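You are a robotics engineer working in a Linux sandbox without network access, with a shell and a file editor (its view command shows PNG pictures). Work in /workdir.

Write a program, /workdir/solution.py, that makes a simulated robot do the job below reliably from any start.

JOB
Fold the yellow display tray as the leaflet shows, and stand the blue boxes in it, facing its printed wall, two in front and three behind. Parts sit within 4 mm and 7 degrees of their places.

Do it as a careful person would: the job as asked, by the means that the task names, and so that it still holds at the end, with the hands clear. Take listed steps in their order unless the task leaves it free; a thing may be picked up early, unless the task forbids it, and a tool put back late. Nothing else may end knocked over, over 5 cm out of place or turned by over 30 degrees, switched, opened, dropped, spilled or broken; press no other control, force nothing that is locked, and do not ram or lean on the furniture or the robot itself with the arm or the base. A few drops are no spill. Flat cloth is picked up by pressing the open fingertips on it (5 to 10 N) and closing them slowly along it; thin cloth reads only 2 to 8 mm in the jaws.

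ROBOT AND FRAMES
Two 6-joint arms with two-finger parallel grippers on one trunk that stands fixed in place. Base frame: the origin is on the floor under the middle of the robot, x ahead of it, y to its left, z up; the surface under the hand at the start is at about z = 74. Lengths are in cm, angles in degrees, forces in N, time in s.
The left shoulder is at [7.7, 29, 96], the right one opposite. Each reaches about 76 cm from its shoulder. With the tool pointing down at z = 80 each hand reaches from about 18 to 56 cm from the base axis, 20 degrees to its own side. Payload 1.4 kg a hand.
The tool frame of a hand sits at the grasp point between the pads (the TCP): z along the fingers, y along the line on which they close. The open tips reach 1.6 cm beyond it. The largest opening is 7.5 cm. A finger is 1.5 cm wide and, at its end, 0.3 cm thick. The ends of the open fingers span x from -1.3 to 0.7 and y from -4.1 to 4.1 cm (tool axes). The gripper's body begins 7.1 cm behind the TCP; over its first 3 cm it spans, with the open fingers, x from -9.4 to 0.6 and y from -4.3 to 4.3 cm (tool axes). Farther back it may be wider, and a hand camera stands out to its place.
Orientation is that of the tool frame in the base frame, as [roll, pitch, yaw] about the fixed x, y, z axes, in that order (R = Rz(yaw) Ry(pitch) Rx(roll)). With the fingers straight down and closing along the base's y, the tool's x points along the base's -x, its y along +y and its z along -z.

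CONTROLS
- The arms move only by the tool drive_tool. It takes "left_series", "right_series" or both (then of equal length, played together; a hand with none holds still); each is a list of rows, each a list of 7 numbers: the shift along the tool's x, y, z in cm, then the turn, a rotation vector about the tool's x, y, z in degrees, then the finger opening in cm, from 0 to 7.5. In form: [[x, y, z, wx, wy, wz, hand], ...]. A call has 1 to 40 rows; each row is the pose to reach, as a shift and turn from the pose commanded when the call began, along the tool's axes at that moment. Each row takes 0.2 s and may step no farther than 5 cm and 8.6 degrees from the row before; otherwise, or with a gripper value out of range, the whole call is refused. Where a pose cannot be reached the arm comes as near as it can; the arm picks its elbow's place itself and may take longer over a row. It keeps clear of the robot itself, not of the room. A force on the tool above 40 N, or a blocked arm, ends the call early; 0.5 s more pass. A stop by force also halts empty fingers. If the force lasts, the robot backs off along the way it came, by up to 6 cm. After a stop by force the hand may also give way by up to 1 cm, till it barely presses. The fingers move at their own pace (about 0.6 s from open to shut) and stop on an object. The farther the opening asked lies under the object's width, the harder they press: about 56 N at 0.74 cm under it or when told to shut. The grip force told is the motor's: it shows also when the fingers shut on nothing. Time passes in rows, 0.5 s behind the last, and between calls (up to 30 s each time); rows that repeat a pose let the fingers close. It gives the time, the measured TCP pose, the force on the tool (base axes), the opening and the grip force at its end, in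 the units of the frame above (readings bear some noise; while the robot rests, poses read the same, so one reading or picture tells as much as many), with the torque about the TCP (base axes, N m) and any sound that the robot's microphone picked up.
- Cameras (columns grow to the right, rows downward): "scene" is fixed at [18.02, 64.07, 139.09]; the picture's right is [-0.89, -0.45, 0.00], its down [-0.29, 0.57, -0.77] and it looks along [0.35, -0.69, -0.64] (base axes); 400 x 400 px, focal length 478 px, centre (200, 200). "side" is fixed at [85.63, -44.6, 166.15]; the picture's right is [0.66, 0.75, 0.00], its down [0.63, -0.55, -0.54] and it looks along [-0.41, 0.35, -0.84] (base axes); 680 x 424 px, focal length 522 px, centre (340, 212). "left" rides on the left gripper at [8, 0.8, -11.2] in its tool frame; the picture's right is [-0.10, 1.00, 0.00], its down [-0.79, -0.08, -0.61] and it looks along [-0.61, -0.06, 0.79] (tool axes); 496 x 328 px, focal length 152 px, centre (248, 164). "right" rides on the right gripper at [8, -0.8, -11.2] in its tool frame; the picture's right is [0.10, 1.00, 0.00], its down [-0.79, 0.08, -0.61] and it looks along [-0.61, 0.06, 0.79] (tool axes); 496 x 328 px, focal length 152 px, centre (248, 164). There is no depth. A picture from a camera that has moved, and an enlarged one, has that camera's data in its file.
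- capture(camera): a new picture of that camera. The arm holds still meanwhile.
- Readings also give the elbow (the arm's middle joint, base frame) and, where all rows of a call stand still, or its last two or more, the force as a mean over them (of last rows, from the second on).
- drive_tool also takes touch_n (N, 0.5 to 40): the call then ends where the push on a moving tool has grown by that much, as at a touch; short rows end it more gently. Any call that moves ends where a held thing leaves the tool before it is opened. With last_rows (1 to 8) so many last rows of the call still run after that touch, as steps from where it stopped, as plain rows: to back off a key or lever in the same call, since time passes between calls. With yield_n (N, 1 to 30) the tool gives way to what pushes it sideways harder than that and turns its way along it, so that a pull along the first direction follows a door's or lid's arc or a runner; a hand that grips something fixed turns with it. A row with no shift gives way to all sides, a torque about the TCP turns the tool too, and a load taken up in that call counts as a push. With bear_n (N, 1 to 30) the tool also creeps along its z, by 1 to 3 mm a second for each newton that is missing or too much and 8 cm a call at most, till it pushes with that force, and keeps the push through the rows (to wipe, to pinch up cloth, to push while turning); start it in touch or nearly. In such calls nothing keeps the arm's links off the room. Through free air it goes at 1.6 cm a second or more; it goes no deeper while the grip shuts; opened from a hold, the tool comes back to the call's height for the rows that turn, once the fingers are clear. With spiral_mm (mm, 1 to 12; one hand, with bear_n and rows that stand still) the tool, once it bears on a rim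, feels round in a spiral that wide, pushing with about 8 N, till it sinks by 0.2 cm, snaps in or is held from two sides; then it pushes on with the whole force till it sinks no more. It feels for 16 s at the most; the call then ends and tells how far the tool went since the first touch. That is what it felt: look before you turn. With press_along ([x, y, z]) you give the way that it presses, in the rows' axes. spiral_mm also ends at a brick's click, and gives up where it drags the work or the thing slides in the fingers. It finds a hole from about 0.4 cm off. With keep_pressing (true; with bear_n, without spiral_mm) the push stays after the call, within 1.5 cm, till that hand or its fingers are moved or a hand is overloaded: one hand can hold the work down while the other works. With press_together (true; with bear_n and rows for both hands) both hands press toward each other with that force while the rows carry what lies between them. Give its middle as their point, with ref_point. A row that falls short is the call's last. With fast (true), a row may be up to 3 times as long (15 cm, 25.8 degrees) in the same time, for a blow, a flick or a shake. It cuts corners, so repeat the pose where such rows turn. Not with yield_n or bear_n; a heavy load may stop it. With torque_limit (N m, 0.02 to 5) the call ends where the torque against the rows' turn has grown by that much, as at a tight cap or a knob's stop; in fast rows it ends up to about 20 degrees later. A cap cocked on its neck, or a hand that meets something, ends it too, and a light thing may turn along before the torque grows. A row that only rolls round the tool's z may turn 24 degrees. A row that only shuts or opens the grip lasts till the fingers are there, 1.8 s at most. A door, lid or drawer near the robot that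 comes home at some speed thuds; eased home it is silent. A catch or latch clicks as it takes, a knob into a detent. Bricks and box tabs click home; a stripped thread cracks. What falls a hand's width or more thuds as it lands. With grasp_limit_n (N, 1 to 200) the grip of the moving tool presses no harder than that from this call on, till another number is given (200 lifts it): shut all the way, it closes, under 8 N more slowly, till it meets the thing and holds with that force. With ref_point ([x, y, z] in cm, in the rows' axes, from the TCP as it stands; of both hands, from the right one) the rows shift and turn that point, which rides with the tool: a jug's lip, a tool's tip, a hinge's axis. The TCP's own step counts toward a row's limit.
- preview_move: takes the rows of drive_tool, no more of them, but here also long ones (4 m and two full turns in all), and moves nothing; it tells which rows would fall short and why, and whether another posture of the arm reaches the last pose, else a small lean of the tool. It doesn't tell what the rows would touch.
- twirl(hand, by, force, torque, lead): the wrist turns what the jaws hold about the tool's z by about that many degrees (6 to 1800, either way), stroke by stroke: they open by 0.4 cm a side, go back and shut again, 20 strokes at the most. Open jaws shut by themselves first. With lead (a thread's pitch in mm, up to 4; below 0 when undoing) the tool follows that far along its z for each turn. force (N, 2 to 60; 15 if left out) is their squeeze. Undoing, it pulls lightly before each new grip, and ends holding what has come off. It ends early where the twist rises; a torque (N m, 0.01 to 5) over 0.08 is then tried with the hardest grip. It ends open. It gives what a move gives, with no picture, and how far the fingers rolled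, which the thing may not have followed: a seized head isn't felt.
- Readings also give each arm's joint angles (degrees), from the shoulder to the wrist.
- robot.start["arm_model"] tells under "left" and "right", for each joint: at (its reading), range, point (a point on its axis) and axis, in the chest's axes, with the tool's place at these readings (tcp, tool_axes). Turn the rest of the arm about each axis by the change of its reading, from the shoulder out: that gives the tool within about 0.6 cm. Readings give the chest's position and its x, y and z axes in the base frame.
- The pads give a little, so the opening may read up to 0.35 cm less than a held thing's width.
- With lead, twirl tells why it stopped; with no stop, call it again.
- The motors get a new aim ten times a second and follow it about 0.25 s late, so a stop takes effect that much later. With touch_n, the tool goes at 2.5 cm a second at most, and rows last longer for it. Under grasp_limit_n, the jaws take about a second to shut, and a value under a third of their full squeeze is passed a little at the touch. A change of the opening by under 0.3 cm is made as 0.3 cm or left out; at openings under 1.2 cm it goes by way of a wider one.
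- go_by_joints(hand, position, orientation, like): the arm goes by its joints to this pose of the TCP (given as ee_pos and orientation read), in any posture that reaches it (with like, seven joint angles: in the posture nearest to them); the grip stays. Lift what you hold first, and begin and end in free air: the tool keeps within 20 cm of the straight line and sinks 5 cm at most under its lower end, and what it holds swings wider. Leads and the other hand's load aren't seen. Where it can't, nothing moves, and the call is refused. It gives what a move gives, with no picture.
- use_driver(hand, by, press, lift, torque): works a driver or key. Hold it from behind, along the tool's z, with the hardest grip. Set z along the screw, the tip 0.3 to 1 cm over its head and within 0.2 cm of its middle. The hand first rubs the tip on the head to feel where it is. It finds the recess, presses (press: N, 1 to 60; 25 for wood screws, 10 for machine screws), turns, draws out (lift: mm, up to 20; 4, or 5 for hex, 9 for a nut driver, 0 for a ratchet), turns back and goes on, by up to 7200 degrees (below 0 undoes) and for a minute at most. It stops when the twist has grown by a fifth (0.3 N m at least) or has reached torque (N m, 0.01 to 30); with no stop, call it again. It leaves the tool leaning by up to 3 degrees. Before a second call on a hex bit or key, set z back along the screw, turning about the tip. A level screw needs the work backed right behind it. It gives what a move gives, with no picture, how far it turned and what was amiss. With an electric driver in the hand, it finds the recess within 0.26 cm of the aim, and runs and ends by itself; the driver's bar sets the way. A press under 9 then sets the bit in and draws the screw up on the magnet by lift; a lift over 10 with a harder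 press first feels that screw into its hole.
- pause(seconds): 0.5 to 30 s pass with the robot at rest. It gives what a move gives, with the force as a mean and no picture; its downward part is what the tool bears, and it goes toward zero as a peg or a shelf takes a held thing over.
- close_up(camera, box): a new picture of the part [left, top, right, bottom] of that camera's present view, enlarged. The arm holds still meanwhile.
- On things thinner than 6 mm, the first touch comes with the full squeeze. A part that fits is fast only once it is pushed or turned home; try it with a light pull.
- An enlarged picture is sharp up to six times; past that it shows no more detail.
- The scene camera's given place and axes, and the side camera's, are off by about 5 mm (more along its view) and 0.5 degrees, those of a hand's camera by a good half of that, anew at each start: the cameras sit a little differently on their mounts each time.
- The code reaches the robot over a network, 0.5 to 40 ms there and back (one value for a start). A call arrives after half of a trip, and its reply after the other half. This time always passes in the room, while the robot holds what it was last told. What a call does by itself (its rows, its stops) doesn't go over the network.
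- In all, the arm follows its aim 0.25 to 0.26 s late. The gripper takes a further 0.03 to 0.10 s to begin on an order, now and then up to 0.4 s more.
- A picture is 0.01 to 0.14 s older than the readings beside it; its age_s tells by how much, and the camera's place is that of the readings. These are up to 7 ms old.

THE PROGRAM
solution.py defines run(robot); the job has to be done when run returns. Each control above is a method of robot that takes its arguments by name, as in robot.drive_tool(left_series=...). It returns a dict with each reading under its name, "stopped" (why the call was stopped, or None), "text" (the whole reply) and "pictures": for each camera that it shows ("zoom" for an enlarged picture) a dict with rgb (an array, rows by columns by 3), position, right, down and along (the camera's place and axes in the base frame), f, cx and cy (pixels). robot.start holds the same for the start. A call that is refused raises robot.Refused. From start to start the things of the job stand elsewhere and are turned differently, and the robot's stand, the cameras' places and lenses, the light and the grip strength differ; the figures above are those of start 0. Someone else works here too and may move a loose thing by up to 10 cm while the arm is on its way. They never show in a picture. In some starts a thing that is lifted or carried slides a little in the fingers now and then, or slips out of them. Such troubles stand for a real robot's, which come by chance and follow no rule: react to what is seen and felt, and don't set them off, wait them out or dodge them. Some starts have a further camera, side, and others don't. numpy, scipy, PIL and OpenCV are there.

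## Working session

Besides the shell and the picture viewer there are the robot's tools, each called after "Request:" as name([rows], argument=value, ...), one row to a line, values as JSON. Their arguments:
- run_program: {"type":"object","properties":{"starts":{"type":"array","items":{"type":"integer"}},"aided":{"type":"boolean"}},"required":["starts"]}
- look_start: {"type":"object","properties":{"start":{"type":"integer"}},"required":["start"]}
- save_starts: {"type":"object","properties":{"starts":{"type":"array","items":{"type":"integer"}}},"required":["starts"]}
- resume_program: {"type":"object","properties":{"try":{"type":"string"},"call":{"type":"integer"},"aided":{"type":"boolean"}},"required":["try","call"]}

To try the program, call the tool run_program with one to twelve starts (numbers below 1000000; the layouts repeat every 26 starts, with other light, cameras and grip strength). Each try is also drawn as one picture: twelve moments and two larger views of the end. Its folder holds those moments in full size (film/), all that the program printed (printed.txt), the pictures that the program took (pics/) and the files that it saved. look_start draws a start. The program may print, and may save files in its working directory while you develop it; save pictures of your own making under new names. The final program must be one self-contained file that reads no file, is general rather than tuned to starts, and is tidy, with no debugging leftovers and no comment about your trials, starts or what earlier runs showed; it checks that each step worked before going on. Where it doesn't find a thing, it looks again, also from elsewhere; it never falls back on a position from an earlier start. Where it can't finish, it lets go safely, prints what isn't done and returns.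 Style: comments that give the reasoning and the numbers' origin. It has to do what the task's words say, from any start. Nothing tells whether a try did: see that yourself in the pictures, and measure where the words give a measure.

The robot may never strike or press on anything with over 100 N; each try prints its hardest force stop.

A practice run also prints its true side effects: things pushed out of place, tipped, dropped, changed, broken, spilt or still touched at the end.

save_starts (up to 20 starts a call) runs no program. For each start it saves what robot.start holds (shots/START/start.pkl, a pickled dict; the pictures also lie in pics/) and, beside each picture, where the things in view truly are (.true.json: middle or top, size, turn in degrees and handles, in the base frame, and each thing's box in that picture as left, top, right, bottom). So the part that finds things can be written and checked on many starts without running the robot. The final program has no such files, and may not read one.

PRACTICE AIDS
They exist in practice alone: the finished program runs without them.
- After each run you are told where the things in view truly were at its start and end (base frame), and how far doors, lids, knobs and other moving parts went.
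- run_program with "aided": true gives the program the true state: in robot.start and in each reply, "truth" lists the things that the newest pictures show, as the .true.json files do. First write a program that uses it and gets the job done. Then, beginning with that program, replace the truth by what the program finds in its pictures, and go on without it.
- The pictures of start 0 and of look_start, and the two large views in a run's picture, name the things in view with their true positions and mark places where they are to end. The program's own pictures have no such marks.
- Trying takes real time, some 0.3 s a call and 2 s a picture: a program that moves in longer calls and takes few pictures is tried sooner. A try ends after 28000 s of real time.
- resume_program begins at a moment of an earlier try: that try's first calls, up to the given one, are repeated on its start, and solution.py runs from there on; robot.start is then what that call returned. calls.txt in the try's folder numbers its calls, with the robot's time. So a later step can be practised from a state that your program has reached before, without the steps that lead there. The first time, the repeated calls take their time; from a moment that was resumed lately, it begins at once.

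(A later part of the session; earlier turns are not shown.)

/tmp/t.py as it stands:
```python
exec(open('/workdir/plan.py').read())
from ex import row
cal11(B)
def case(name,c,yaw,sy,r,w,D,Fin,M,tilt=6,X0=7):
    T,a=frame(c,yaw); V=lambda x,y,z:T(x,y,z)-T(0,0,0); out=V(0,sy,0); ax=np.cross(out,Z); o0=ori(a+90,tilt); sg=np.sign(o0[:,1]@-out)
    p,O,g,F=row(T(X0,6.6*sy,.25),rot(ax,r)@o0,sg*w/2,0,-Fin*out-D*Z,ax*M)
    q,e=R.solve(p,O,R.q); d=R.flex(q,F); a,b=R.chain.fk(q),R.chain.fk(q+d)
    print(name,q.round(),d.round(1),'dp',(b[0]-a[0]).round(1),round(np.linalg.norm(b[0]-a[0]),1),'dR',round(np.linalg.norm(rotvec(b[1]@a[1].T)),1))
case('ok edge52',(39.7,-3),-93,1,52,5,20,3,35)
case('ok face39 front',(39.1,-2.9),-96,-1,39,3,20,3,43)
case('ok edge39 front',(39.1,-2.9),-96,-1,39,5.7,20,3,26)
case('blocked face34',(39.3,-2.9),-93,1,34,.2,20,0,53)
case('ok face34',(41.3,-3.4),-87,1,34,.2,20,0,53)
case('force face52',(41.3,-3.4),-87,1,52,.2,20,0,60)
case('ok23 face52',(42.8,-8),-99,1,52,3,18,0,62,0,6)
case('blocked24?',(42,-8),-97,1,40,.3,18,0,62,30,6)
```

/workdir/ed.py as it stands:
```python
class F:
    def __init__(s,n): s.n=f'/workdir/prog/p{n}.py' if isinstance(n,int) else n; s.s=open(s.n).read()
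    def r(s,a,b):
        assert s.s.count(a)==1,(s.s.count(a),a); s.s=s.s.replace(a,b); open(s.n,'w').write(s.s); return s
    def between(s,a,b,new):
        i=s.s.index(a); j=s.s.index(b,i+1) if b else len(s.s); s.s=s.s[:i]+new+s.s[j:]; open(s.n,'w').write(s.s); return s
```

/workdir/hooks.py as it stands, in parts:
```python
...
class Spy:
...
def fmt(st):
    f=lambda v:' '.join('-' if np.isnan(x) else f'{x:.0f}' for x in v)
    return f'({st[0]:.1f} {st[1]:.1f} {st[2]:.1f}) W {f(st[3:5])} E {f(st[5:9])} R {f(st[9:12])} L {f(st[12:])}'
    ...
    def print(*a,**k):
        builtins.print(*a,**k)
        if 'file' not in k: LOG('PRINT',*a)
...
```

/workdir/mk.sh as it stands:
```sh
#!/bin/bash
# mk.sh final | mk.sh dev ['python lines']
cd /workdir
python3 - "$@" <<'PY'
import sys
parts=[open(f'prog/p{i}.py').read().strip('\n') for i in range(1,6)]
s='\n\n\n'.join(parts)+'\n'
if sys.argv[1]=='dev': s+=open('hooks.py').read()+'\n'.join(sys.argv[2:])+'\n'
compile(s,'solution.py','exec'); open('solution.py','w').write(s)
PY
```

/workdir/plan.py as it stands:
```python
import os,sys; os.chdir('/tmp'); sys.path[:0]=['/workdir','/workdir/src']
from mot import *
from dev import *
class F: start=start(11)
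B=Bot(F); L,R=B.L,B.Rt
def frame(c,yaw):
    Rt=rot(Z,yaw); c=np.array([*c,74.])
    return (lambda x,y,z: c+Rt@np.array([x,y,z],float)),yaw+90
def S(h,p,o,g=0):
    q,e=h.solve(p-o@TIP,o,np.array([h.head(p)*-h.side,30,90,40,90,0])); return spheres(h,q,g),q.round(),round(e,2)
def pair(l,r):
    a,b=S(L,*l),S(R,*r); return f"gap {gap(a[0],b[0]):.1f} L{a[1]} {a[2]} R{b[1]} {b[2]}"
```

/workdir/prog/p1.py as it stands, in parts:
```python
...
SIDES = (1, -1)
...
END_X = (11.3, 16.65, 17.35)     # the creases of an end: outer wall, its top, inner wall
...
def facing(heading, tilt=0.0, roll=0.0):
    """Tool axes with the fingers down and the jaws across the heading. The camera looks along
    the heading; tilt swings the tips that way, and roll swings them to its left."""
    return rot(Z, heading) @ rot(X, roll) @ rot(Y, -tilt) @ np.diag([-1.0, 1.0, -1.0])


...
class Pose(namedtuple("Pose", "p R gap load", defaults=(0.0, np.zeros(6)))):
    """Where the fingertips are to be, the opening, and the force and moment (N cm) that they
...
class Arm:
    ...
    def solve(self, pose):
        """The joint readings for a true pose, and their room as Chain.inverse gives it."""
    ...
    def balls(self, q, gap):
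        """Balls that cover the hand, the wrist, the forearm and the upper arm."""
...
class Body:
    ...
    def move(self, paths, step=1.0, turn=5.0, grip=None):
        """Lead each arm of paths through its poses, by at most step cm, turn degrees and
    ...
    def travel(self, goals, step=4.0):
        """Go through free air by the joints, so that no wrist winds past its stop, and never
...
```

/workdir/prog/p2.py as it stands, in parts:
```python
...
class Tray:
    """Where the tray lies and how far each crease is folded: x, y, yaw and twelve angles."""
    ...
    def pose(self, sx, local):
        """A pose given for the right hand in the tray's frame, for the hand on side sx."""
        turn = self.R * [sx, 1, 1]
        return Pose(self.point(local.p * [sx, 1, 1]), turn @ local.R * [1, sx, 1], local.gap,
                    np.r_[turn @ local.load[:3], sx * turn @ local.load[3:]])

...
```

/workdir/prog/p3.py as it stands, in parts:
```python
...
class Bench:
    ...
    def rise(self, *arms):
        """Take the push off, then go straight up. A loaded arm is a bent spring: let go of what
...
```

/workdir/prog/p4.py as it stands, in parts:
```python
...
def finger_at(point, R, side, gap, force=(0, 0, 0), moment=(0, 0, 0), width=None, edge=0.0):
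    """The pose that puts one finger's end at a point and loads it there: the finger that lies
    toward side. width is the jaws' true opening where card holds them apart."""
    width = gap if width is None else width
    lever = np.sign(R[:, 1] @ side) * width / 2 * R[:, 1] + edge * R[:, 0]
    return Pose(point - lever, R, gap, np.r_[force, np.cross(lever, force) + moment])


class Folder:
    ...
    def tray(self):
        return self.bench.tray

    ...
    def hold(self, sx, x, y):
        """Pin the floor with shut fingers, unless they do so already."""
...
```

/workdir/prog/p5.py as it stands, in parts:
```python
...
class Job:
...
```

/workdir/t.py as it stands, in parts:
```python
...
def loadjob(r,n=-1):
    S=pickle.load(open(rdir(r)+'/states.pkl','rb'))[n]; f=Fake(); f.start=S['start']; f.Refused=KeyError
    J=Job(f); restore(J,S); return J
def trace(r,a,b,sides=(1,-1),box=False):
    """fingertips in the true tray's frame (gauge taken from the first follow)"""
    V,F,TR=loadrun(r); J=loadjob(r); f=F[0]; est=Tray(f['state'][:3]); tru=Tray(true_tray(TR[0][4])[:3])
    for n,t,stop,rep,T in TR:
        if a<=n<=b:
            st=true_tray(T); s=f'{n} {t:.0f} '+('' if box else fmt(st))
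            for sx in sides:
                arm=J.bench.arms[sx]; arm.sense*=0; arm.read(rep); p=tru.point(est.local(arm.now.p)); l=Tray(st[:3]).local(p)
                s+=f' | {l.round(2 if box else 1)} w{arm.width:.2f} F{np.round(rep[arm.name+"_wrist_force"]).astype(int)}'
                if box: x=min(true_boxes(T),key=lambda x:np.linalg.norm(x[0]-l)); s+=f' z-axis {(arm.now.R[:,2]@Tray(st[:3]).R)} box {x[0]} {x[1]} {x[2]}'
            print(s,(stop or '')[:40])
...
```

```bash
cd /workdir && for s in 0 1; do grep -v "^ *[0-9]* *[0-9]* *true" runs/067_start$s/out.txt | cut -c1-140 | sed -n '/raise_wall/,$p' | head -22; done; export OMP_NUM_THREADS=1; python3 - <<'E'
from t import *
trace('067_start2',305,317,sides=(-1,))
trace('067_start2',281,290,sides=(1,))
trace('067_start2',354,366,sides=(-1,))
E
```

```text
 124   219 raise_wall 1
 138   249    v36 see  (36.7 -1.6 -92.6) W 0 12 E -0 0 1 0 R 2 0 15 L 2 1 17 | d [-1.   0.   0.4]
 138   249 raise_wall 1
 149   272    v38 see  (36.6 -1.5 -93.2) W 1 30 E -0 -0 1 0 R 2 -0 15 L 2 1 17 | d [-0.9  0.1  0.8]
 149   272 carry [52.0 29.3 4.1 y-101 r3.2]
 166   301 raise_wall 1
 171   316    STOP stopped in row 16 (left hand): the force on the tool passed its limit at 40 N (the readings are from after the stop); the
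 171   316 PRINT raising a long wall: stopped in row 16 (left hand): the force on the tool passed its limit at 40 N (the readings are from a
 171   316 LET GO
 189   347    v47 see  (36.1 -1.5 -93.3) W 0 31 E -0 -0 0 -0 R 2 -0 15 L 1 0 17 | d [-1.   0.1  0.7]
 189   347 boxes [67.4 -25.7 4.1 y-101] [53.1 -33.6 4.1 y175 r4.5] [59.0 13.0 4.1 y-19 r3.4] [60.6 27.9 4.1 y-2 r5.6] [38.1 -44.2 4.1 y155 r
 189   347 raise_wall 1
 202   381    v49 see  (36.2 -1.6 -91.8) W 0 72 E -0 -1 1 -0 R 2 -1 15 L 2 0 17 | d [-1.   0.1  1.2]
 202   381 raise_wall 1
 216   402    v51 see  (36.0 -1.7 -92.6) W 0 90 E -0 -33 1 -35 R 2 -1 14 L 2 0 17 | d [-1.1  0.   1.4]
 216   402 raise_wall -1
 232   436    v53 see  (36.0 -1.6 -92.6) W 12 90 E -1 -33 1 -35 R 2 -1 15 L 2 1 17 | d [-1.   0.1  1.4]
 232   436 raise_wall -1
 243   459    v55 see  (36.2 -1.7 -92.1) W 24 90 E -1 -33 1 -35 R 2 -0 15 L 3 1 17 | d [-1.  -0.   0.9]
 243   459 raise_wall -1
 245   468 PRINT raising a long wall: a long wall did not come upright in the jaws; looking again
 245   468 LET GO
 140   255 raise_wall 1
 154   286    v39 see  (37.1 -1.9 -95.4) W -0 13 E -0 2 0 -0 R 2 0 16 L -0 0 37 | d [-0.7 -0.3 -0.4]
 154   286 raise_wall 1
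 165   308    v41 see  (36.9 -1.8 -96.2) W 1 29 E -0 1 0 -0 R 2 -0 15 L -0 0 38 | d [-0.7 -0.2 -0.2]
 165   308 raise_wall 1
 176   335    v43 see  (37.1 -1.8 -94.5) W 0 79 E -0 1 0 -0 R 2 -1 15 L 0 0 38 | d [-0.8 -0.3 -0.5]
 176   335 raise_wall 1
 190   357    v45 see  (37.0 -1.8 -95.2) W 1 76 E 0 1 0 -35 R 3 -1 15 L 0 0 38 | d [-0.8 -0.3 -0.2]
 190   357 raise_wall 1
 204   378    v47 see  (36.9 -1.8 -95.6) W 0 95 E -0 -39 0 -35 R 2 -1 15 L 0 0 38 | d [-0.8 -0.2  0.4]
 204   378 raise_wall -1
 220   412    v49 see  (37.0 -1.7 -95.1) W 10 95 E -1 -39 1 -35 R 2 -1 15 L 0 0 38 | d [-0.8 -0.2 -0.1]
 220   412 raise_wall -1
 231   436    v51 see  (37.0 -1.7 -94.8) W 24 95 E -1 -39 1 -35 R 2 -1 15 L 0 0 38 | d [-0.8 -0.2  0.2]
 231   436 raise_wall -1
 233   445 PRINT raising a long wall: a long wall did not come upright in the jaws; looking again
 233   445 LET GO
 251   480    v57 see  (37.1 -1.7 -94.7) W 25 95 E -1 -39 0 -36 R 2 -1 15 L -0 -0 37 | d [-0.8 -0.2  0.3]
 251   480 boxes [59.6 -25.1 4.1 y83 r2.8] [44.1 -44.1 4.1 y160 r4.0] [51.5 -38.2 4.1 y169 r5.2] [29.0 29.4 4.1 y-1 r5.0] [57.4 -7.7 4.1 y-1
 251   480 raise_wall -1
 256   500 PRINT raising a long wall: a long wall did not come upright in the jaws; looking again
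 256   500 LET GO
306 616 (37.7 -0.5 -96.0) W 88 88 E 90 - 85 83 R 89 88 91 L 0 0 - | [-7.1 -0.8 -0.3] w0.00 F[ 0  1 23] 
307 617 (37.7 -0.5 -96.0) W 88 - E 90 90 85 83 R 89 88 91 L 0 0 - | [-7.1 -0.8 -0.3] w0.00 F[ 1  1 22] 
308 620 (37.7 -0.5 -96.0) W 88 - E 90 90 85 83 R 89 88 91 L 0 0 - | [-7.1 -0.8 -0.3] w0.00 F[ 1  1 23] 
309 624 (37.7 -0.5 -96.0) W 88 88 E 90 90 - - R 89 88 91 L 0 0 20 | [-24.3   0.2  10.8] w0.00 F[ 2  0 -2] 
310 626 (37.7 -0.5 -96.0) W 88 88 E 90 90 - - R 89 88 91 L 0 0 20 | [-24.3  -0.    2.1] w0.00 F[1 0 0] 
311 630 (37.8 -0.8 -97.0) W 88 - E 90 90 78 67 R 89 88 91 L 3 - 22 | [-9.7  0.2  6.4] w0.00 F[-3  2  1] 
312 637 (37.8 -0.8 -97.0) W 88 88 E 90 90 - - R 89 88 91 L 3 30 22 | [-19.3  -0.3   7.5] w4.42 F[-3 -1 -1] 
313 641 (37.8 -0.8 -97.0) W - - E 90 90 74 74 R 90 88 91 L 3 30 22 | [-11.   -0.7   1.3] w3.74 F[-5  4  2] 
314 645 (37.8 -0.8 -97.0) W - - E 90 90 88 88 R 90 88 91 L 3 30 22 | [-11.1  -0.3   1.9] w0.22 F[1 1 1] stopped in row 15 (left hand): the held 
315 646 (37.8 -0.8 -97.0) W - - E 90 90 90 89 R 90 88 91 L 3 30 22 | [-11.   -0.3   1.6] w0.24 F[-3  4 13] 
316 649 (37.8 -0.8 -97.0) W - - E 90 90 90 90 R 90 88 91 L 3 30 22 | [-11.   -0.2   1.9] w0.22 F[3 0 1] 
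317 652 (37.8 -0.8 -97.0) W 88 89 E 90 90 85 83 R 90 88 91 L - - 22 | [-11.7  -0.1  11.7] w3.52 F[-1  0 -3] 
282 564 (37.7 -0.5 -96.0) W 85 90 E - - 85 83 R 0 -0 22 L 0 0 20 | [24.2  0.1 11. ] w0.00 F[3 0 0] 
283 566 (37.7 -0.5 -96.0) W 85 90 E - - 85 83 R 0 -0 22 L 0 0 20 | [24.2  0.1  2.3] w0.00 F[-3  2  2] 
284 571 (37.7 -0.4 -96.0) W 84 - E 90 90 85 83 R 90 6 27 L 0 0 - | [11.  -0.1  6.7] w0.00 F[-1 -5  2] 
285 578 (37.7 -0.4 -96.0) W 85 88 E 84 - 85 83 R 48 50 24 L 0 0 - | [19.   0.1  7.6] w4.36 F[ 0  1 -2] 
286 582 (37.7 -0.4 -96.0) W 88 - E 89 89 85 83 R 88 94 46 L 0 0 - | [9.8 0.1 2.1] w3.70 F[-4 -2  3] 
287 586 (37.7 -0.4 -96.0) W 86 - E 90 90 85 83 R 90 73 107 L 0 0 - | [10.9  0.1  2.1] w0.90 F[-4 -3 14] 
288 588 (37.7 -0.4 -96.0) W 86 - E 90 90 85 83 R 90 73 107 L 0 0 - | [10.9  0.2  2.3] w0.90 F[ 1  0 -1] 
289 591 (37.7 -0.4 -96.0) W 86 87 E 90 - 85 83 R 90 76 104 L 0 0 - | [11.7  0.1 11.9] w3.50 F[-1  0 -3] 
290 593 (37.7 -0.4 -96.0) W 86 87 E 90 - 85 83 R 90 76 - L 0 0 20 | [19.3 -6.7 12.9] w0.00 F[3 1 1] 
355 720 (37.9 -2.7 -94.0) W 89 89 E 90 90 83 83 R 90 88 91 L 3 - - | [-7.8 -1.1 11.3] w0.04 F[ 0  0 -2] 
356 722 (37.9 -2.7 -94.0) W 89 89 E 90 90 83 83 R 90 88 91 L 3 - - | [-7.8 -1.1 11.3] w0.04 F[ 1  0 -2] 
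357 725 (37.9 -2.7 -94.0) W 89 89 E 90 90 83 83 R 90 88 91 L 3 - - | [-7.8 -1.  11.3] w0.04 F[-1  0 -1] 
358 727 (37.9 -2.7 -94.0) W 89 89 E 90 90 - - R 90 88 91 L 3 30 22 | [-24.3  -0.   10.7] w0.04 F[ 4  0 -1] 
359 728 (37.9 -2.7 -94.0) W 89 89 E 90 90 - - R 90 88 91 L 3 30 22 | [-24.3  -0.1   2.4] w0.04 F[ 0 -1  2] 
360 733 (37.9 -2.7 -94.0) W - - E 90 90 90 90 R 90 88 91 L 88 40 25 | [-9.8 -0.   6.7] w0.02 F[-4  3  1] 
361 740 (37.9 -2.7 -94.0) W 89 89 E 90 90 - - R 90 88 91 L 48 51 27 | [-18.8   0.    7.5] w4.42 F[-1 -1 -2] 
362 744 (37.9 -2.7 -94.0) W - - E 90 90 89 89 R 90 88 91 L 87 85 60 | [-9.8 -0.   1.8] w3.83 F[-3  2  2] 
363 749 (37.9 -2.7 -94.0) W - - E 90 90 90 90 R 90 88 91 L 90 78 102 | [-10.9  -0.1   1.6] w0.90 F[-3  5 14] 
364 751 (37.9 -2.7 -94.0) W - - E 90 90 90 90 R 90 88 91 L 90 78 103 | [-11.    0.    1.9] w0.90 F[ 2 -1  2] 
365 754 (37.9 -2.7 -94.0) W 88 88 E 90 90 - - R 90 88 91 L 90 78 101 | [-11.4   0.1  11.7] w3.52 F[-1  0 -2] 
366 756 (37.9 -2.7 -94.0) W 88 88 E 90 90 90 - R 90 88 91 L 90 78 - | [-19.1  -7.4  12.9] w0.02 F[ 2 -1  0] 
```

```bash
cd /workdir && export OMP_NUM_THREADS=1 && cat > x1.py <<'E'
def exp(J):
    def run_(job):
        f=job.folder; sx=XSX
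        def way(*points):
            return [finger_at(np.array([END_X[0] + out + 0.2, 0, up]), facing(90, 5, roll), -X, gap,(push_out, 0, push_up)) for out, up, roll, gap, push_out, push_up in points]
        f.hold(-sx,6.5,-0.6)
        f.travel(sx,*way((12.5, 11, 35, 0, 0, 0))); f.move(sx, way((12.5, 2.5, 35, 0, 0, 0)), step=2.0)
        P=np.array(XPATH,float)
        for a,b in zip(P[:-1],P[1:]):
            for t in ((.5,1) if np.linalg.norm((b-a)[:2])>1.4 else (1,)): f.move(sx,way(a+t*(b-a)),grip=40)
        job.bench.rise(*job.bench.arms.values())
    Job.run=run_
EXTRA=[exp]
E
./mk.sh dev "$(cat x1.py)" 'RESUME=("067_start2",305)' 'XSX=-1' 'XPATH=[(12.5,.7,35,0,0,0)]+Folder.LIFT' && python3 - <<'E'
from t import *
J=loadjob('067_start2',305); f=J.folder
for sx in SIDES:
  for roll in (38,45,50,55,60):
    print(sx,roll,[round(f.arms[sx].solve(f.tray.pose(sx,Pose(np.array([11.5+o,0,.7]),facing(90,5,roll))))[1]) for o in (12,9,6,4)], (lambda b:(b[:,2]-b[:,3]).min().round(1))(f.arms[sx].balls(f.arms[sx].solve(f.tray.pose(sx,Pose(np.array([20,0,.7]),facing(90,5,roll))))[0],0)[16:])-74)
E
```

```text
1 38 [47, 45, 44, 44] 5.099999999999994
1 45 [43, 43, 44, 43] 4.0
1 50 [38, 38, 38, 39] 3.200000000000003
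1 55 [33, 33, 33, 34] 2.299999999999997
1 60 [29, 28, 28, 28] 1.4000000000000057
-1 38 [48, 48, 48, 48] 5.099999999999994
-1 45 [42, 41, 41, 41] 4.0
-1 50 [37, 36, 36, 36] 3.200000000000003
-1 55 [33, 32, 31, 31] 2.299999999999997
-1 60 [29, 27, 26, 26] 1.4000000000000057
```

Request:
resume_program(try="067_start2", call=305, aided=true)

```text
start 2: the program ran to its end; ended at 643 s after 21 calls; force stops 0; side effects: none; picture: runs/068_start2/film.png
truly, at the start (base frame, cm): yellow display tray middle [47.4, 6.4, 74.1], turned -108.0 degrees; cistern block box middle [36.1, 28.5, 78.1], turned -69.0 degrees; cistern block box middle [52.4, 39.1, 78.1], turned -106.0 degrees; cistern block box middle [41.1, -24.3, 78.1], turned 109.0 degrees; cistern block box middle [50.0, -22.3, 78.1], turned 97.0 degrees; cistern block box middle [67.0, -24.0, 78.1], turned -60.0 degrees; yellow display tray front wall middle [38.3, 9.4, 74.1], turned to 0.0 degrees (shut 90.0, open 0.0); yellow display tray left front ear middle [42.8, 22.7, 74.1], turned to 0.0 degrees (shut 90.0, open 0.0); yellow display tray right front ear middle [34.0, -4.0, 74.1], turned to 0.0 degrees (shut 90.0, open 0.0); yellow display tray left outer wall middle [51.8, 19.6, 74.1], turned to 0.0 degrees (shut 90.0, open 0.0); yellow display tray left wall top middle [52.7, 22.5, 74.1], turned to 0.0 degrees (shut 90.0, open 0.0); yellow display tray left inner wall middle [53.6, 25.3, 74.1], turned to 0.0 degrees (shut 90.0, open 0.0); yellow display tray right outer wall middle [43.0, -6.9, 74.1], turned to 0.0 degrees (shut 90.0, open 0.0); yellow display tray right wall top middle [42.0, -9.8, 74.1], turned to 0.0 degrees (shut 90.0, open 0.0); yellow display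 tray back wall middle [56.5, 3.3, 74.1], turned to 0.0 degrees (shut 90.0, open 0.0); yellow display tray left back ear middle [60.8, 16.7, 74.1], turned to 0.0 degrees (shut 90.0, open 0.0)
truly, at the end (base frame, cm): yellow display tray middle [37.8, -0.8, 74.1], turned -97.0 degrees; cistern block box middle [30.4, 29.5, 78.1], turned -1.0 degrees; cistern block box middle [52.4, 39.1, 78.1], turned -106.0 degrees; cistern block box middle [40.8, -44.0, 78.1], turned 157.0 degrees; cistern block box middle [54.9, -33.6, 78.1], turned 176.0 degrees; cistern block box middle [67.0, -24.0, 78.1], turned -60.0 degrees; yellow display tray right wall top middle [36.5, -11.7, 79.5], turned to 88.1 degrees (shut 90.0, open 0.0); yellow display tray left front ear middle [35.2, 11.3, 76.8], turned to 78.2 degrees (shut 90.0, open 0.0); yellow display tray left back ear middle [43.4, 10.8, 76.8], turned to 68.3 degrees (shut 90.0, open 0.0); yellow display tray right inner wall middle [36.5, -11.3, 76.9], turned to 91.1 degrees (shut 90.0, open 0.0); yellow display tray right outer wall middle [36.5, -12.0, 76.8], turned to 89.4 degrees (shut 90.0, open 0.0); yellow display tray right front ear middle [32.6, -11.2, 76.8], turned to 89.6 degrees (shut 90.0, open 0.0); yellow display tray right back ear middle [40.4, -12.2, 76.8], turned to 89.6 degrees (shut 90.0, open 0.0); yellow display tray left inner wall middle [40.0, 17.8, 77.1], turned to 24.9 degrees (shut 90.0, open 0.0); yellow display tray left outer wall middle [39.5, 13.1, 74.4], turned to 4.7 degrees (shut 90.0, open 0.0); yellow display tray left wall top middle [39.8, 16.0, 74.8], turned to 26.3 degrees (shut 90.0, open 0.0)
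truly, parts that move: yellow display tray front wall turns from 90 (shut) to 0 (open) degrees: 0 at the start, 0 to 149.8 on the way, 87.9 at the end; yellow display tray left front ear turns from 90 (shut) to 0 (open) degrees: 0 at the start, -37.8 to 162.1 on the way, 78.2 at the end; yellow display tray right front ear turns from 90 (shut) to 0 (open) degrees: 0 at the start, -37.8 to 162.3 on the way, 89.6 at the end; yellow display tray left outer wall turns from 90 (shut) to 0 (open) degrees: 0 at the start, -0.1 to 19.2 on the way, 4.7 at the end; yellow display tray left wall top turns from 90 (shut) to 0 (open) degrees: 0 at the start, -0.1 to 55.1 on the way, 26.3 at the end; yellow display tray left inner wall turns from 90 (shut) to 0 (open) degrees: 0 at the start, 0 to 52.6 on the way, 24.9 at the end; yellow display tray right outer wall turns from 90 (shut) to 0 (open) degrees: 0 at the start, -0.1 to 90.5 on the way, 89.4 at the end; yellow display tray right wall top turns from 90 (shut) to 0 (open) degrees: 0 at the start, -0.2 to 94.3 on the way, 88.1 at the end
Done: the tray is locked and the five boxes stand in their places.
```

```bash
cd /workdir && export OMP_NUM_THREADS=1 && python3 - <<'E'
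from ed import F
F('t.py').r("f=F[0]; est=Tray(f['state'][:3])","est=Tray((F[0]['state'] if F else J.bench.tray.state)[:3])")
F('t.py').r("('' if box else fmt(st))","('' if box else fmt(st)[fmt(st).index(cut):])").r("box=False):","box=False,cut='('):")
from t import *
trace('068_start2',305,330,sides=(-1,),cut='L')
E
```

```text
306 615 L 0 0 - | [-7.2 -1.  -0.3] w0.00 F[ 0  1 24] 
307 617 L 0 0 - | [-7.2 -1.  -0.3] w0.00 F[ 0  0 23] 
308 620 L 0 0 - | [-7.2 -0.9 -0.3] w0.00 F[ 0  0 22] 
309 624 L 0 0 20 | [-24.4   0.   10.7] w0.00 F[ 0 -1 -1] 
310 626 L 0 0 20 | [-24.4  -0.2   2.1] w0.00 F[ 1 -1  2] 
311 627 L 0 0 20 | [-22.7  -0.2   0.4] w0.00 F[0 1 2] 
312 628 L -0 1 21 | [-21.5  -0.1   0.2] w0.00 F[1 4 0] 
313 629 L -0 1 23 | [-21.3  -0.1   0.3] w0.00 F[ 2 10  2] 
314 630 L -0 3 29 | [-20.6  -0.1   0.3] w0.00 F[ 1 10  4] 
315 630 L 4 10 42 | [-19.   -0.4   1.2] w0.00 F[ 6  3 -2] 
316 631 L 8 11 44 | [-18.4  -0.5   2. ] w0.00 F[ 3  2 -2] 
317 632 L 11 14 48 | [-17.7  -0.5   2.5] w0.00 F[ 2  3 -2] 
318 633 L 15 14 48 | [-17.6  -0.5   3.1] w0.00 F[ 0  3 -4] 
319 633 L 18 15 47 | [-17.4  -0.5   3.7] w0.00 F[ 0  4 -6] 
320 634 L 19 18 48 | [-17.2  -0.5   4.2] w0.00 F[ 2  5 -5] 
321 635 L 19 35 50 | [-16.3  -0.5   4.9] w0.00 F[ 0  4 -2] 
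322 636 L 18 55 53 | [-14.2  -0.3   6. ] w0.00 F[ 3  2 -1] 
323 637 L 5 26 25 | [-11.7  -0.2   6.3] w0.00 F[-4  2  0] 
324 638 L 5 - 25 | [-9.9 -0.   6.3] w0.00 F[-4  2  1] 
325 641 L 5 26 - | [-9.6  0.3  6. ] w0.00 F[-1  1  1] 
326 643 L 5 26 25 | [-9.7 -0.1 10.9] w0.00 F[ 0  0 -2] 
```

```bash
cd /workdir && ./mk.sh dev "$(cat x1.py)" 'RESUME=("067_start2",305)' 'XSX=-1' 'XPATH=[(12.5,1.2,55,0,0,0),(10,.8,55,0,-1,0),(7.5,.8,55,0,-2.5,-1),(5,.8,55,0,-4,-2),(4.9,2.1,50,0,-2,1),(4.2,3.5,40,0,-2,1.5),(3,4.8,30,0,-2,1.5),(1.5,5.9,18,0,-2.5,1),(-.4,6.5,10,0,-3.5,0)]'
```

```text
(no output)
```

Request:
resume_program(try="067_start2", call=305, aided=true)

```text
start 2: the program ran to its end; ended at 644 s after 22 calls; force stops 0; side effects: none; picture: runs/069_start2/film.png
truly, at the start (base frame, cm): yellow display tray middle [47.4, 6.4, 74.1], turned -108.0 degrees; cistern block box middle [36.1, 28.5, 78.1], turned -69.0 degrees; cistern block box middle [52.4, 39.1, 78.1], turned -106.0 degrees; cistern block box middle [41.1, -24.3, 78.1], turned 109.0 degrees; cistern block box middle [50.0, -22.3, 78.1], turned 97.0 degrees; cistern block box middle [67.0, -24.0, 78.1], turned -60.0 degrees; yellow display tray front wall middle [38.3, 9.4, 74.1], turned to 0.0 degrees (shut 90.0, open 0.0); yellow display tray left front ear middle [42.8, 22.7, 74.1], turned to 0.0 degrees (shut 90.0, open 0.0); yellow display tray right front ear middle [34.0, -4.0, 74.1], turned to 0.0 degrees (shut 90.0, open 0.0); yellow display tray left outer wall middle [51.8, 19.6, 74.1], turned to 0.0 degrees (shut 90.0, open 0.0); yellow display tray left wall top middle [52.7, 22.5, 74.1], turned to 0.0 degrees (shut 90.0, open 0.0); yellow display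 tray left inner wall middle [53.6, 25.3, 74.1], turned to 0.0 degrees (shut 90.0, open 0.0); yellow display tray right outer wall middle [43.0, -6.9, 74.1], turned to 0.0 degrees (shut 90.0, open 0.0); yellow display tray right wall top middle [42.0, -9.8, 74.1], turned to 0.0 degrees (shut 90.0, open 0.0); yellow display tray back wall middle [56.5, 3.3, 74.1], turned to 0.0 degrees (shut 90.0, open 0.0); yellow display tray left back ear middle [60.8, 16.7, 74.1], turned to 0.0 degrees (shut 90.0, open 0.0)
truly, at the end (base frame, cm): yellow display tray middle [37.8, -1.2, 74.1], turned -98.0 degrees; cistern block box middle [30.3, 23.3, 75.8], turned -1.0 degrees; cistern block box middle [52.6, 39.3, 78.1], turned -110.0 degrees; cistern block box middle [40.8, -44.0, 78.1], turned 157.0 degrees; cistern block box middle [54.9, -33.6, 78.1], turned 176.0 degrees; cistern block box middle [67.0, -24.0, 78.1], turned -60.0 degrees; yellow display tray right wall top middle [36.4, -12.2, 79.5], turned to 88.1 degrees (shut 90.0, open 0.0); yellow display tray left front ear middle [35.4, 10.8, 76.8], turned to 78.2 degrees (shut 90.0, open 0.0); yellow display tray left back ear middle [43.5, 10.2, 76.8], turned to 70.0 degrees (shut 90.0, open 0.0); yellow display tray right inner wall middle [36.4, -11.8, 76.9], turned to 91.2 degrees (shut 90.0, open 0.0); yellow display tray right outer wall middle [36.3, -12.5, 76.8], turned to 89.4 degrees (shut 90.0, open 0.0); yellow display tray left inner wall middle [40.3, 17.0, 77.4], turned to 21.5 degrees (shut 90.0, open 0.0); yellow display tray left outer wall middle [39.7, 12.6, 74.4], turned to 6.0 degrees (shut 90.0, open 0.0); yellow display tray left wall top middle [40.0, 15.5, 74.9], turned to 32.3 degrees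 (shut 90.0, open 0.0); yellow display tray front wall middle [30.9, -0.3, 76.8], turned to 87.9 degrees (shut 90.0, open 0.0); yellow display tray back wall middle [44.8, -2.2, 76.8], turned to 87.8 degrees (shut 90.0, open 0.0)
truly, parts that move: yellow display tray front wall turns from 90 (shut) to 0 (open) degrees: 0 at the start, 0 to 87.9 on the way, 87.9 at the end; yellow display tray left front ear turns from 90 (shut) to 0 (open) degrees: 0 at the start, 0 to 84.7 on the way, 78.2 at the end; yellow display tray right front ear turns from 90 (shut) to 0 (open) degrees: 0 at the start, 0 to 0 on the way, 0 at the end; yellow display tray left outer wall turns from 90 (shut) to 0 (open) degrees: 0 at the start, 0 to 21.3 on the way, 6 at the end; yellow display tray left wall top turns from 90 (shut) to 0 (open) degrees: 0 at the start, 0 to 66.6 on the way, 32.3 at the end; yellow display tray left inner wall turns from 90 (shut) to 0 (open) degrees: 0 at the start, 0 to 48.5 on the way, 21.5 at the end; yellow display tray right outer wall turns from 90 (shut) to 0 (open) degrees: 0 at the start, 0 to 89.4 on the way, 89.4 at the end; yellow display tray right wall top turns from 90 (shut) to 0 (open) degrees: 0 at the start, 0 to 88.1 on the way, 88.1 at the end
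Done: the tray is locked and the five boxes stand in their places.
```

```bash
cd /workdir && export OMP_NUM_THREADS=1 && python3 -c "
from t import *
trace('069_start2',310,335,sides=(-1,),cut='L')"
```

```text
310 626 L 0 0 20 | [-24.4  -0.1   2.1] w0.00 F[ 0 -1  3] 
311 627 L 0 0 20 | [-23.2   0.9   1.4] w0.00 F[-3 -3  3] 
312 628 L 0 0 20 | [-22.2   1.2   1.1] w0.00 F[3 3 0] 
313 629 L -0 1 22 | [-21.2   0.8   0.8] w0.00 F[3 7 1] 
314 630 L -0 0 22 | [-21.    0.8   0.7] w0.00 F[ 2 14  2] 
315 631 L 6 7 32 | [-18.1  -0.9   0.4] w0.00 F[2 2 0] 
316 632 L -0 9 43 | [-17.6  -0.9   0.3] w0.00 F[5 9 0] 
317 632 L 10 10 37 | [-17.4  -1.    1.5] w0.00 F[ 4  6 -2] 
318 633 L 14 11 37 | [-17.3  -0.9   1.9] w0.00 F[ 3  6 -3] 
319 634 L 18 12 38 | [-17.1  -0.9   2.4] w0.00 F[ 2  6 -3] 
320 635 L 19 15 41 | [-17.1  -0.9   2.7] w0.00 F[ 4  6 -3] 
321 636 L 20 17 43 | [-16.9  -0.9   3.2] w0.00 F[ 1  7 -5] 
322 636 L 20 22 43 | [-16.7  -0.9   3.8] w0.00 F[ 1  6 -6] 
323 637 L 21 28 43 | [-16.5  -0.8   4.5] w0.00 F[-2 10 -3] 
324 638 L 20 67 48 | [-13.5  -0.5   5.6] w0.00 F[-5  4  0] 
325 639 L 6 32 22 | [-10.4  -0.3   6.4] w0.00 F[-5  3  1] 
326 642 L 6 32 22 | [-10.2   0.1   6.1] w0.00 F[0 1 1] 
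327 644 L 6 32 22 | [-10.4  -0.5  11. ] w0.00 F[ 1  0 -2] 
```

```bash
cd /workdir && export OMP_NUM_THREADS=1 && python3 -c "
from t import *
trace('069_start2',314,327,sides=(),cut='W')
trace('068_start2',314,326,sides=(),cut='W')"
```

```text
314 630 W 88 88 E - - 78 66 R 89 88 91 L -0 0 22 
315 631 W 88 88 E - - 78 66 R 89 88 91 L 6 7 32 
316 632 W 88 88 E - - 78 66 R 89 88 91 L -0 9 43 
317 632 W 88 88 E - - 78 66 R 89 88 91 L 10 10 37 
318 633 W 88 86 E - - 78 66 R 89 88 91 L 14 11 37 
319 634 W 88 85 E - - 78 67 R 89 88 91 L 18 12 38 
320 635 W 88 84 E - - 78 68 R 89 88 91 L 19 15 41 
321 636 W 88 84 E - - 78 68 R 89 88 91 L 20 17 43 
322 636 W 88 84 E - - 78 69 R 89 88 91 L 20 22 43 
323 637 W 88 84 E - - 78 70 R 89 88 91 L 21 28 43 
324 638 W 88 85 E - - 78 70 R 89 88 91 L 20 67 48 
325 639 W 88 88 E - - 78 70 R 89 88 91 L 6 32 22 
326 642 W 88 88 E - - 78 70 R 89 88 91 L 6 32 22 
327 644 W 88 88 E - - 78 70 R 89 88 91 L 6 32 22 
314 630 W 88 - E 90 90 - 66 R 89 88 91 L -0 3 29 
315 630 W - - E 90 90 78 66 R 89 88 91 L 4 10 42 
316 631 W - - E 90 90 78 66 R 89 88 91 L 8 11 44 
317 632 W - - E 90 90 78 66 R 89 88 91 L 11 14 48 
318 633 W - - E 90 90 78 66 R 89 88 91 L 15 14 48 
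319 633 W - - E 90 90 78 67 R 89 88 91 L 18 15 47 
320 634 W - - E 90 90 78 68 R 89 88 91 L 19 18 48 
321 635 W - - E 90 90 78 68 R 89 88 91 L 19 35 50 
322 636 W - - E 90 90 78 68 R 89 88 91 L 18 55 53 
323 637 W - - E 90 90 78 68 R 90 88 91 L 5 26 25 
324 638 W 88 - E 90 90 78 68 R 89 88 91 L 5 - 25 
325 641 W 88 - E 90 90 78 68 R 89 88 91 L 5 26 - 
326 643 W - - E 90 90 78 68 R 89 88 91 L 5 26 25 
```

```bash
cd /workdir && export OMP_NUM_THREADS=1; python3 -c "
from t import *
trace('067_start0',164,173,cut='W')
trace('067_start0',190,198,cut='W')
trace('067_start0',243,247,cut='W')" | sed 's/E .* L [^|]*//' | cut -c1-150; sed -n '166,172p' runs/067_start0/calls.txt | cut -c1-250
```

```text
164 298 W - 30 | [36.9 -4.5 18.3] w0.00 F[ 1 -1 -1] | [-15.6  22.1   5.1] w3.59 F[ 0 -1  0] 
165 301 W - 30 | [36.9 -4.5 18.3] w0.00 F[ 1  0 -1] | [-15.8  22.1  11.1] w7.49 F[ 0  0 -2] 
167 304 W 0 30 | [36.9 -4.5 18.3] w0.00 F[1 1 0] | [-8.1 -3.  11.2] w3.80 F[ 7 -3 -1] 
168 306 W 0 30 | [36.9 -4.5 18.3] w0.00 F[0 0 0] | [-7.9 -2.8  1.7] w1.38 F[-1  2  2] 
169 309 W 0 30 | [36.9 -4.5 18.3] w0.00 F[ 2  0 -1] | [-8.1 -2.9 -0.1] w0.00 F[-1  1 21] 
170 312 W 0 30 | [6.2 9.3 7.3] w6.68 F[-4 -3  0] | [-8.1 -2.9 -0.1] w0.00 F[-1  0 21] 
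171 316 W 0 29 | [6.1 9.  0.2] w4.71 F[-4 -1  0] | [-7.6 -2.6  0.4] w0.00 F[ 1 -1  1] stopped in row 16 (left hand): the force
172 317 W 0 30 | [6.1 8.9 0.3] w5.90 F[2 1 0] | [-7.9 -2.3  0.4] w0.00 F[1 0 1] 
173 319 W 0 30 | [6.1 8.9 0.3] w5.90 F[2 1 1] | [-7.9 -2.3  0.3] w0.00 F[0 1 4] 
190 351 W 0 30 | [36.8 -4.3 17.8] w0.00 F[2 0 0] | [-8.2 -2.8 10.6] w0.00 F[ 3 -2 -1] 
191 353 W 0 30 | [36.8 -4.3 17.8] w0.00 F[2 0 0] | [-8.3 -2.8  1.3] w0.00 F[0 0 2] 
192 356 W 0 30 | [36.8 -4.3 17.8] w0.00 F[ 3 -1  0] | [-8.5 -3.2 -0.1] w0.00 F[ 0 -1 24] 
193 359 W 0 30 | [6.1 9.4 7.4] w6.60 F[-3 -2  0] | [-8.5 -3.2 -0.1] w0.00 F[ 1  0 24] 
194 365 W 0 80 | [6.2 7.4 2.3] w0.86 F[-3 -2 15] | [-8.5 -3.1 -0.1] w0.00 F[ 0 -1 24] 
195 367 W 0 84 | [6.2 7.2 2.3] w0.68 F[1 0 1] | [-8.2 -3.   0.4] w0.00 F[ 0 -1  2] stopped in row 2 (right hand): the held 
196 371 W 0 136 | [6.3 5.5 1.7] w0.75 F[-5 -3  8] | [-8.5 -3.2 -0.1] w0.00 F[ 0  1 25] 
197 374 W 0 79 | [6.6 7.1 1.5] w0.60 F[1 0 1] | [-8.2 -3.   0.4] w0.00 F[-1  0  0] stopped in row 10 (right hand): the held
198 376 W 0 69 | [6.9 7.5 6.9] w2.50 F[-1  0 -1] | [-8.5 -3.3 -0.1] w0.00 F[ 0 -1 25] 
244 462 W 24 88 | [ 6.4 -9.5  7.3] w6.89 F[-2 -3  1] | [-8.4  0.4 -0.1] w0.00 F[-1  0 23] 
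245 468 W 47 88 | [ 7.  -9.6  1.9] w2.44 F[-6  1 19] | [-8.4  0.4 -0.2] w0.00 F[ 0  0 23] 
246 470 W 26 88 | [ 7.  -9.9  2.5] w3.67 F[0 0 1] | [-8.4  0.4 -0.2] w0.00 F[ 0  0 23] 
247 473 W 26 88 | [  7.1 -10.    2.5] w3.67 F[ 0 -1  2] | [-8.2  0.5  0.2] w0.00 F[1 0 6] 
166 301.4 s capture
167 304.1 s drive_tool
168 305.6 s drive_tool
169 308.7 s drive_tool
170 312.1 s drive_tool
171 315.7 s drive_tool
172 317.3 s drive_tool
```

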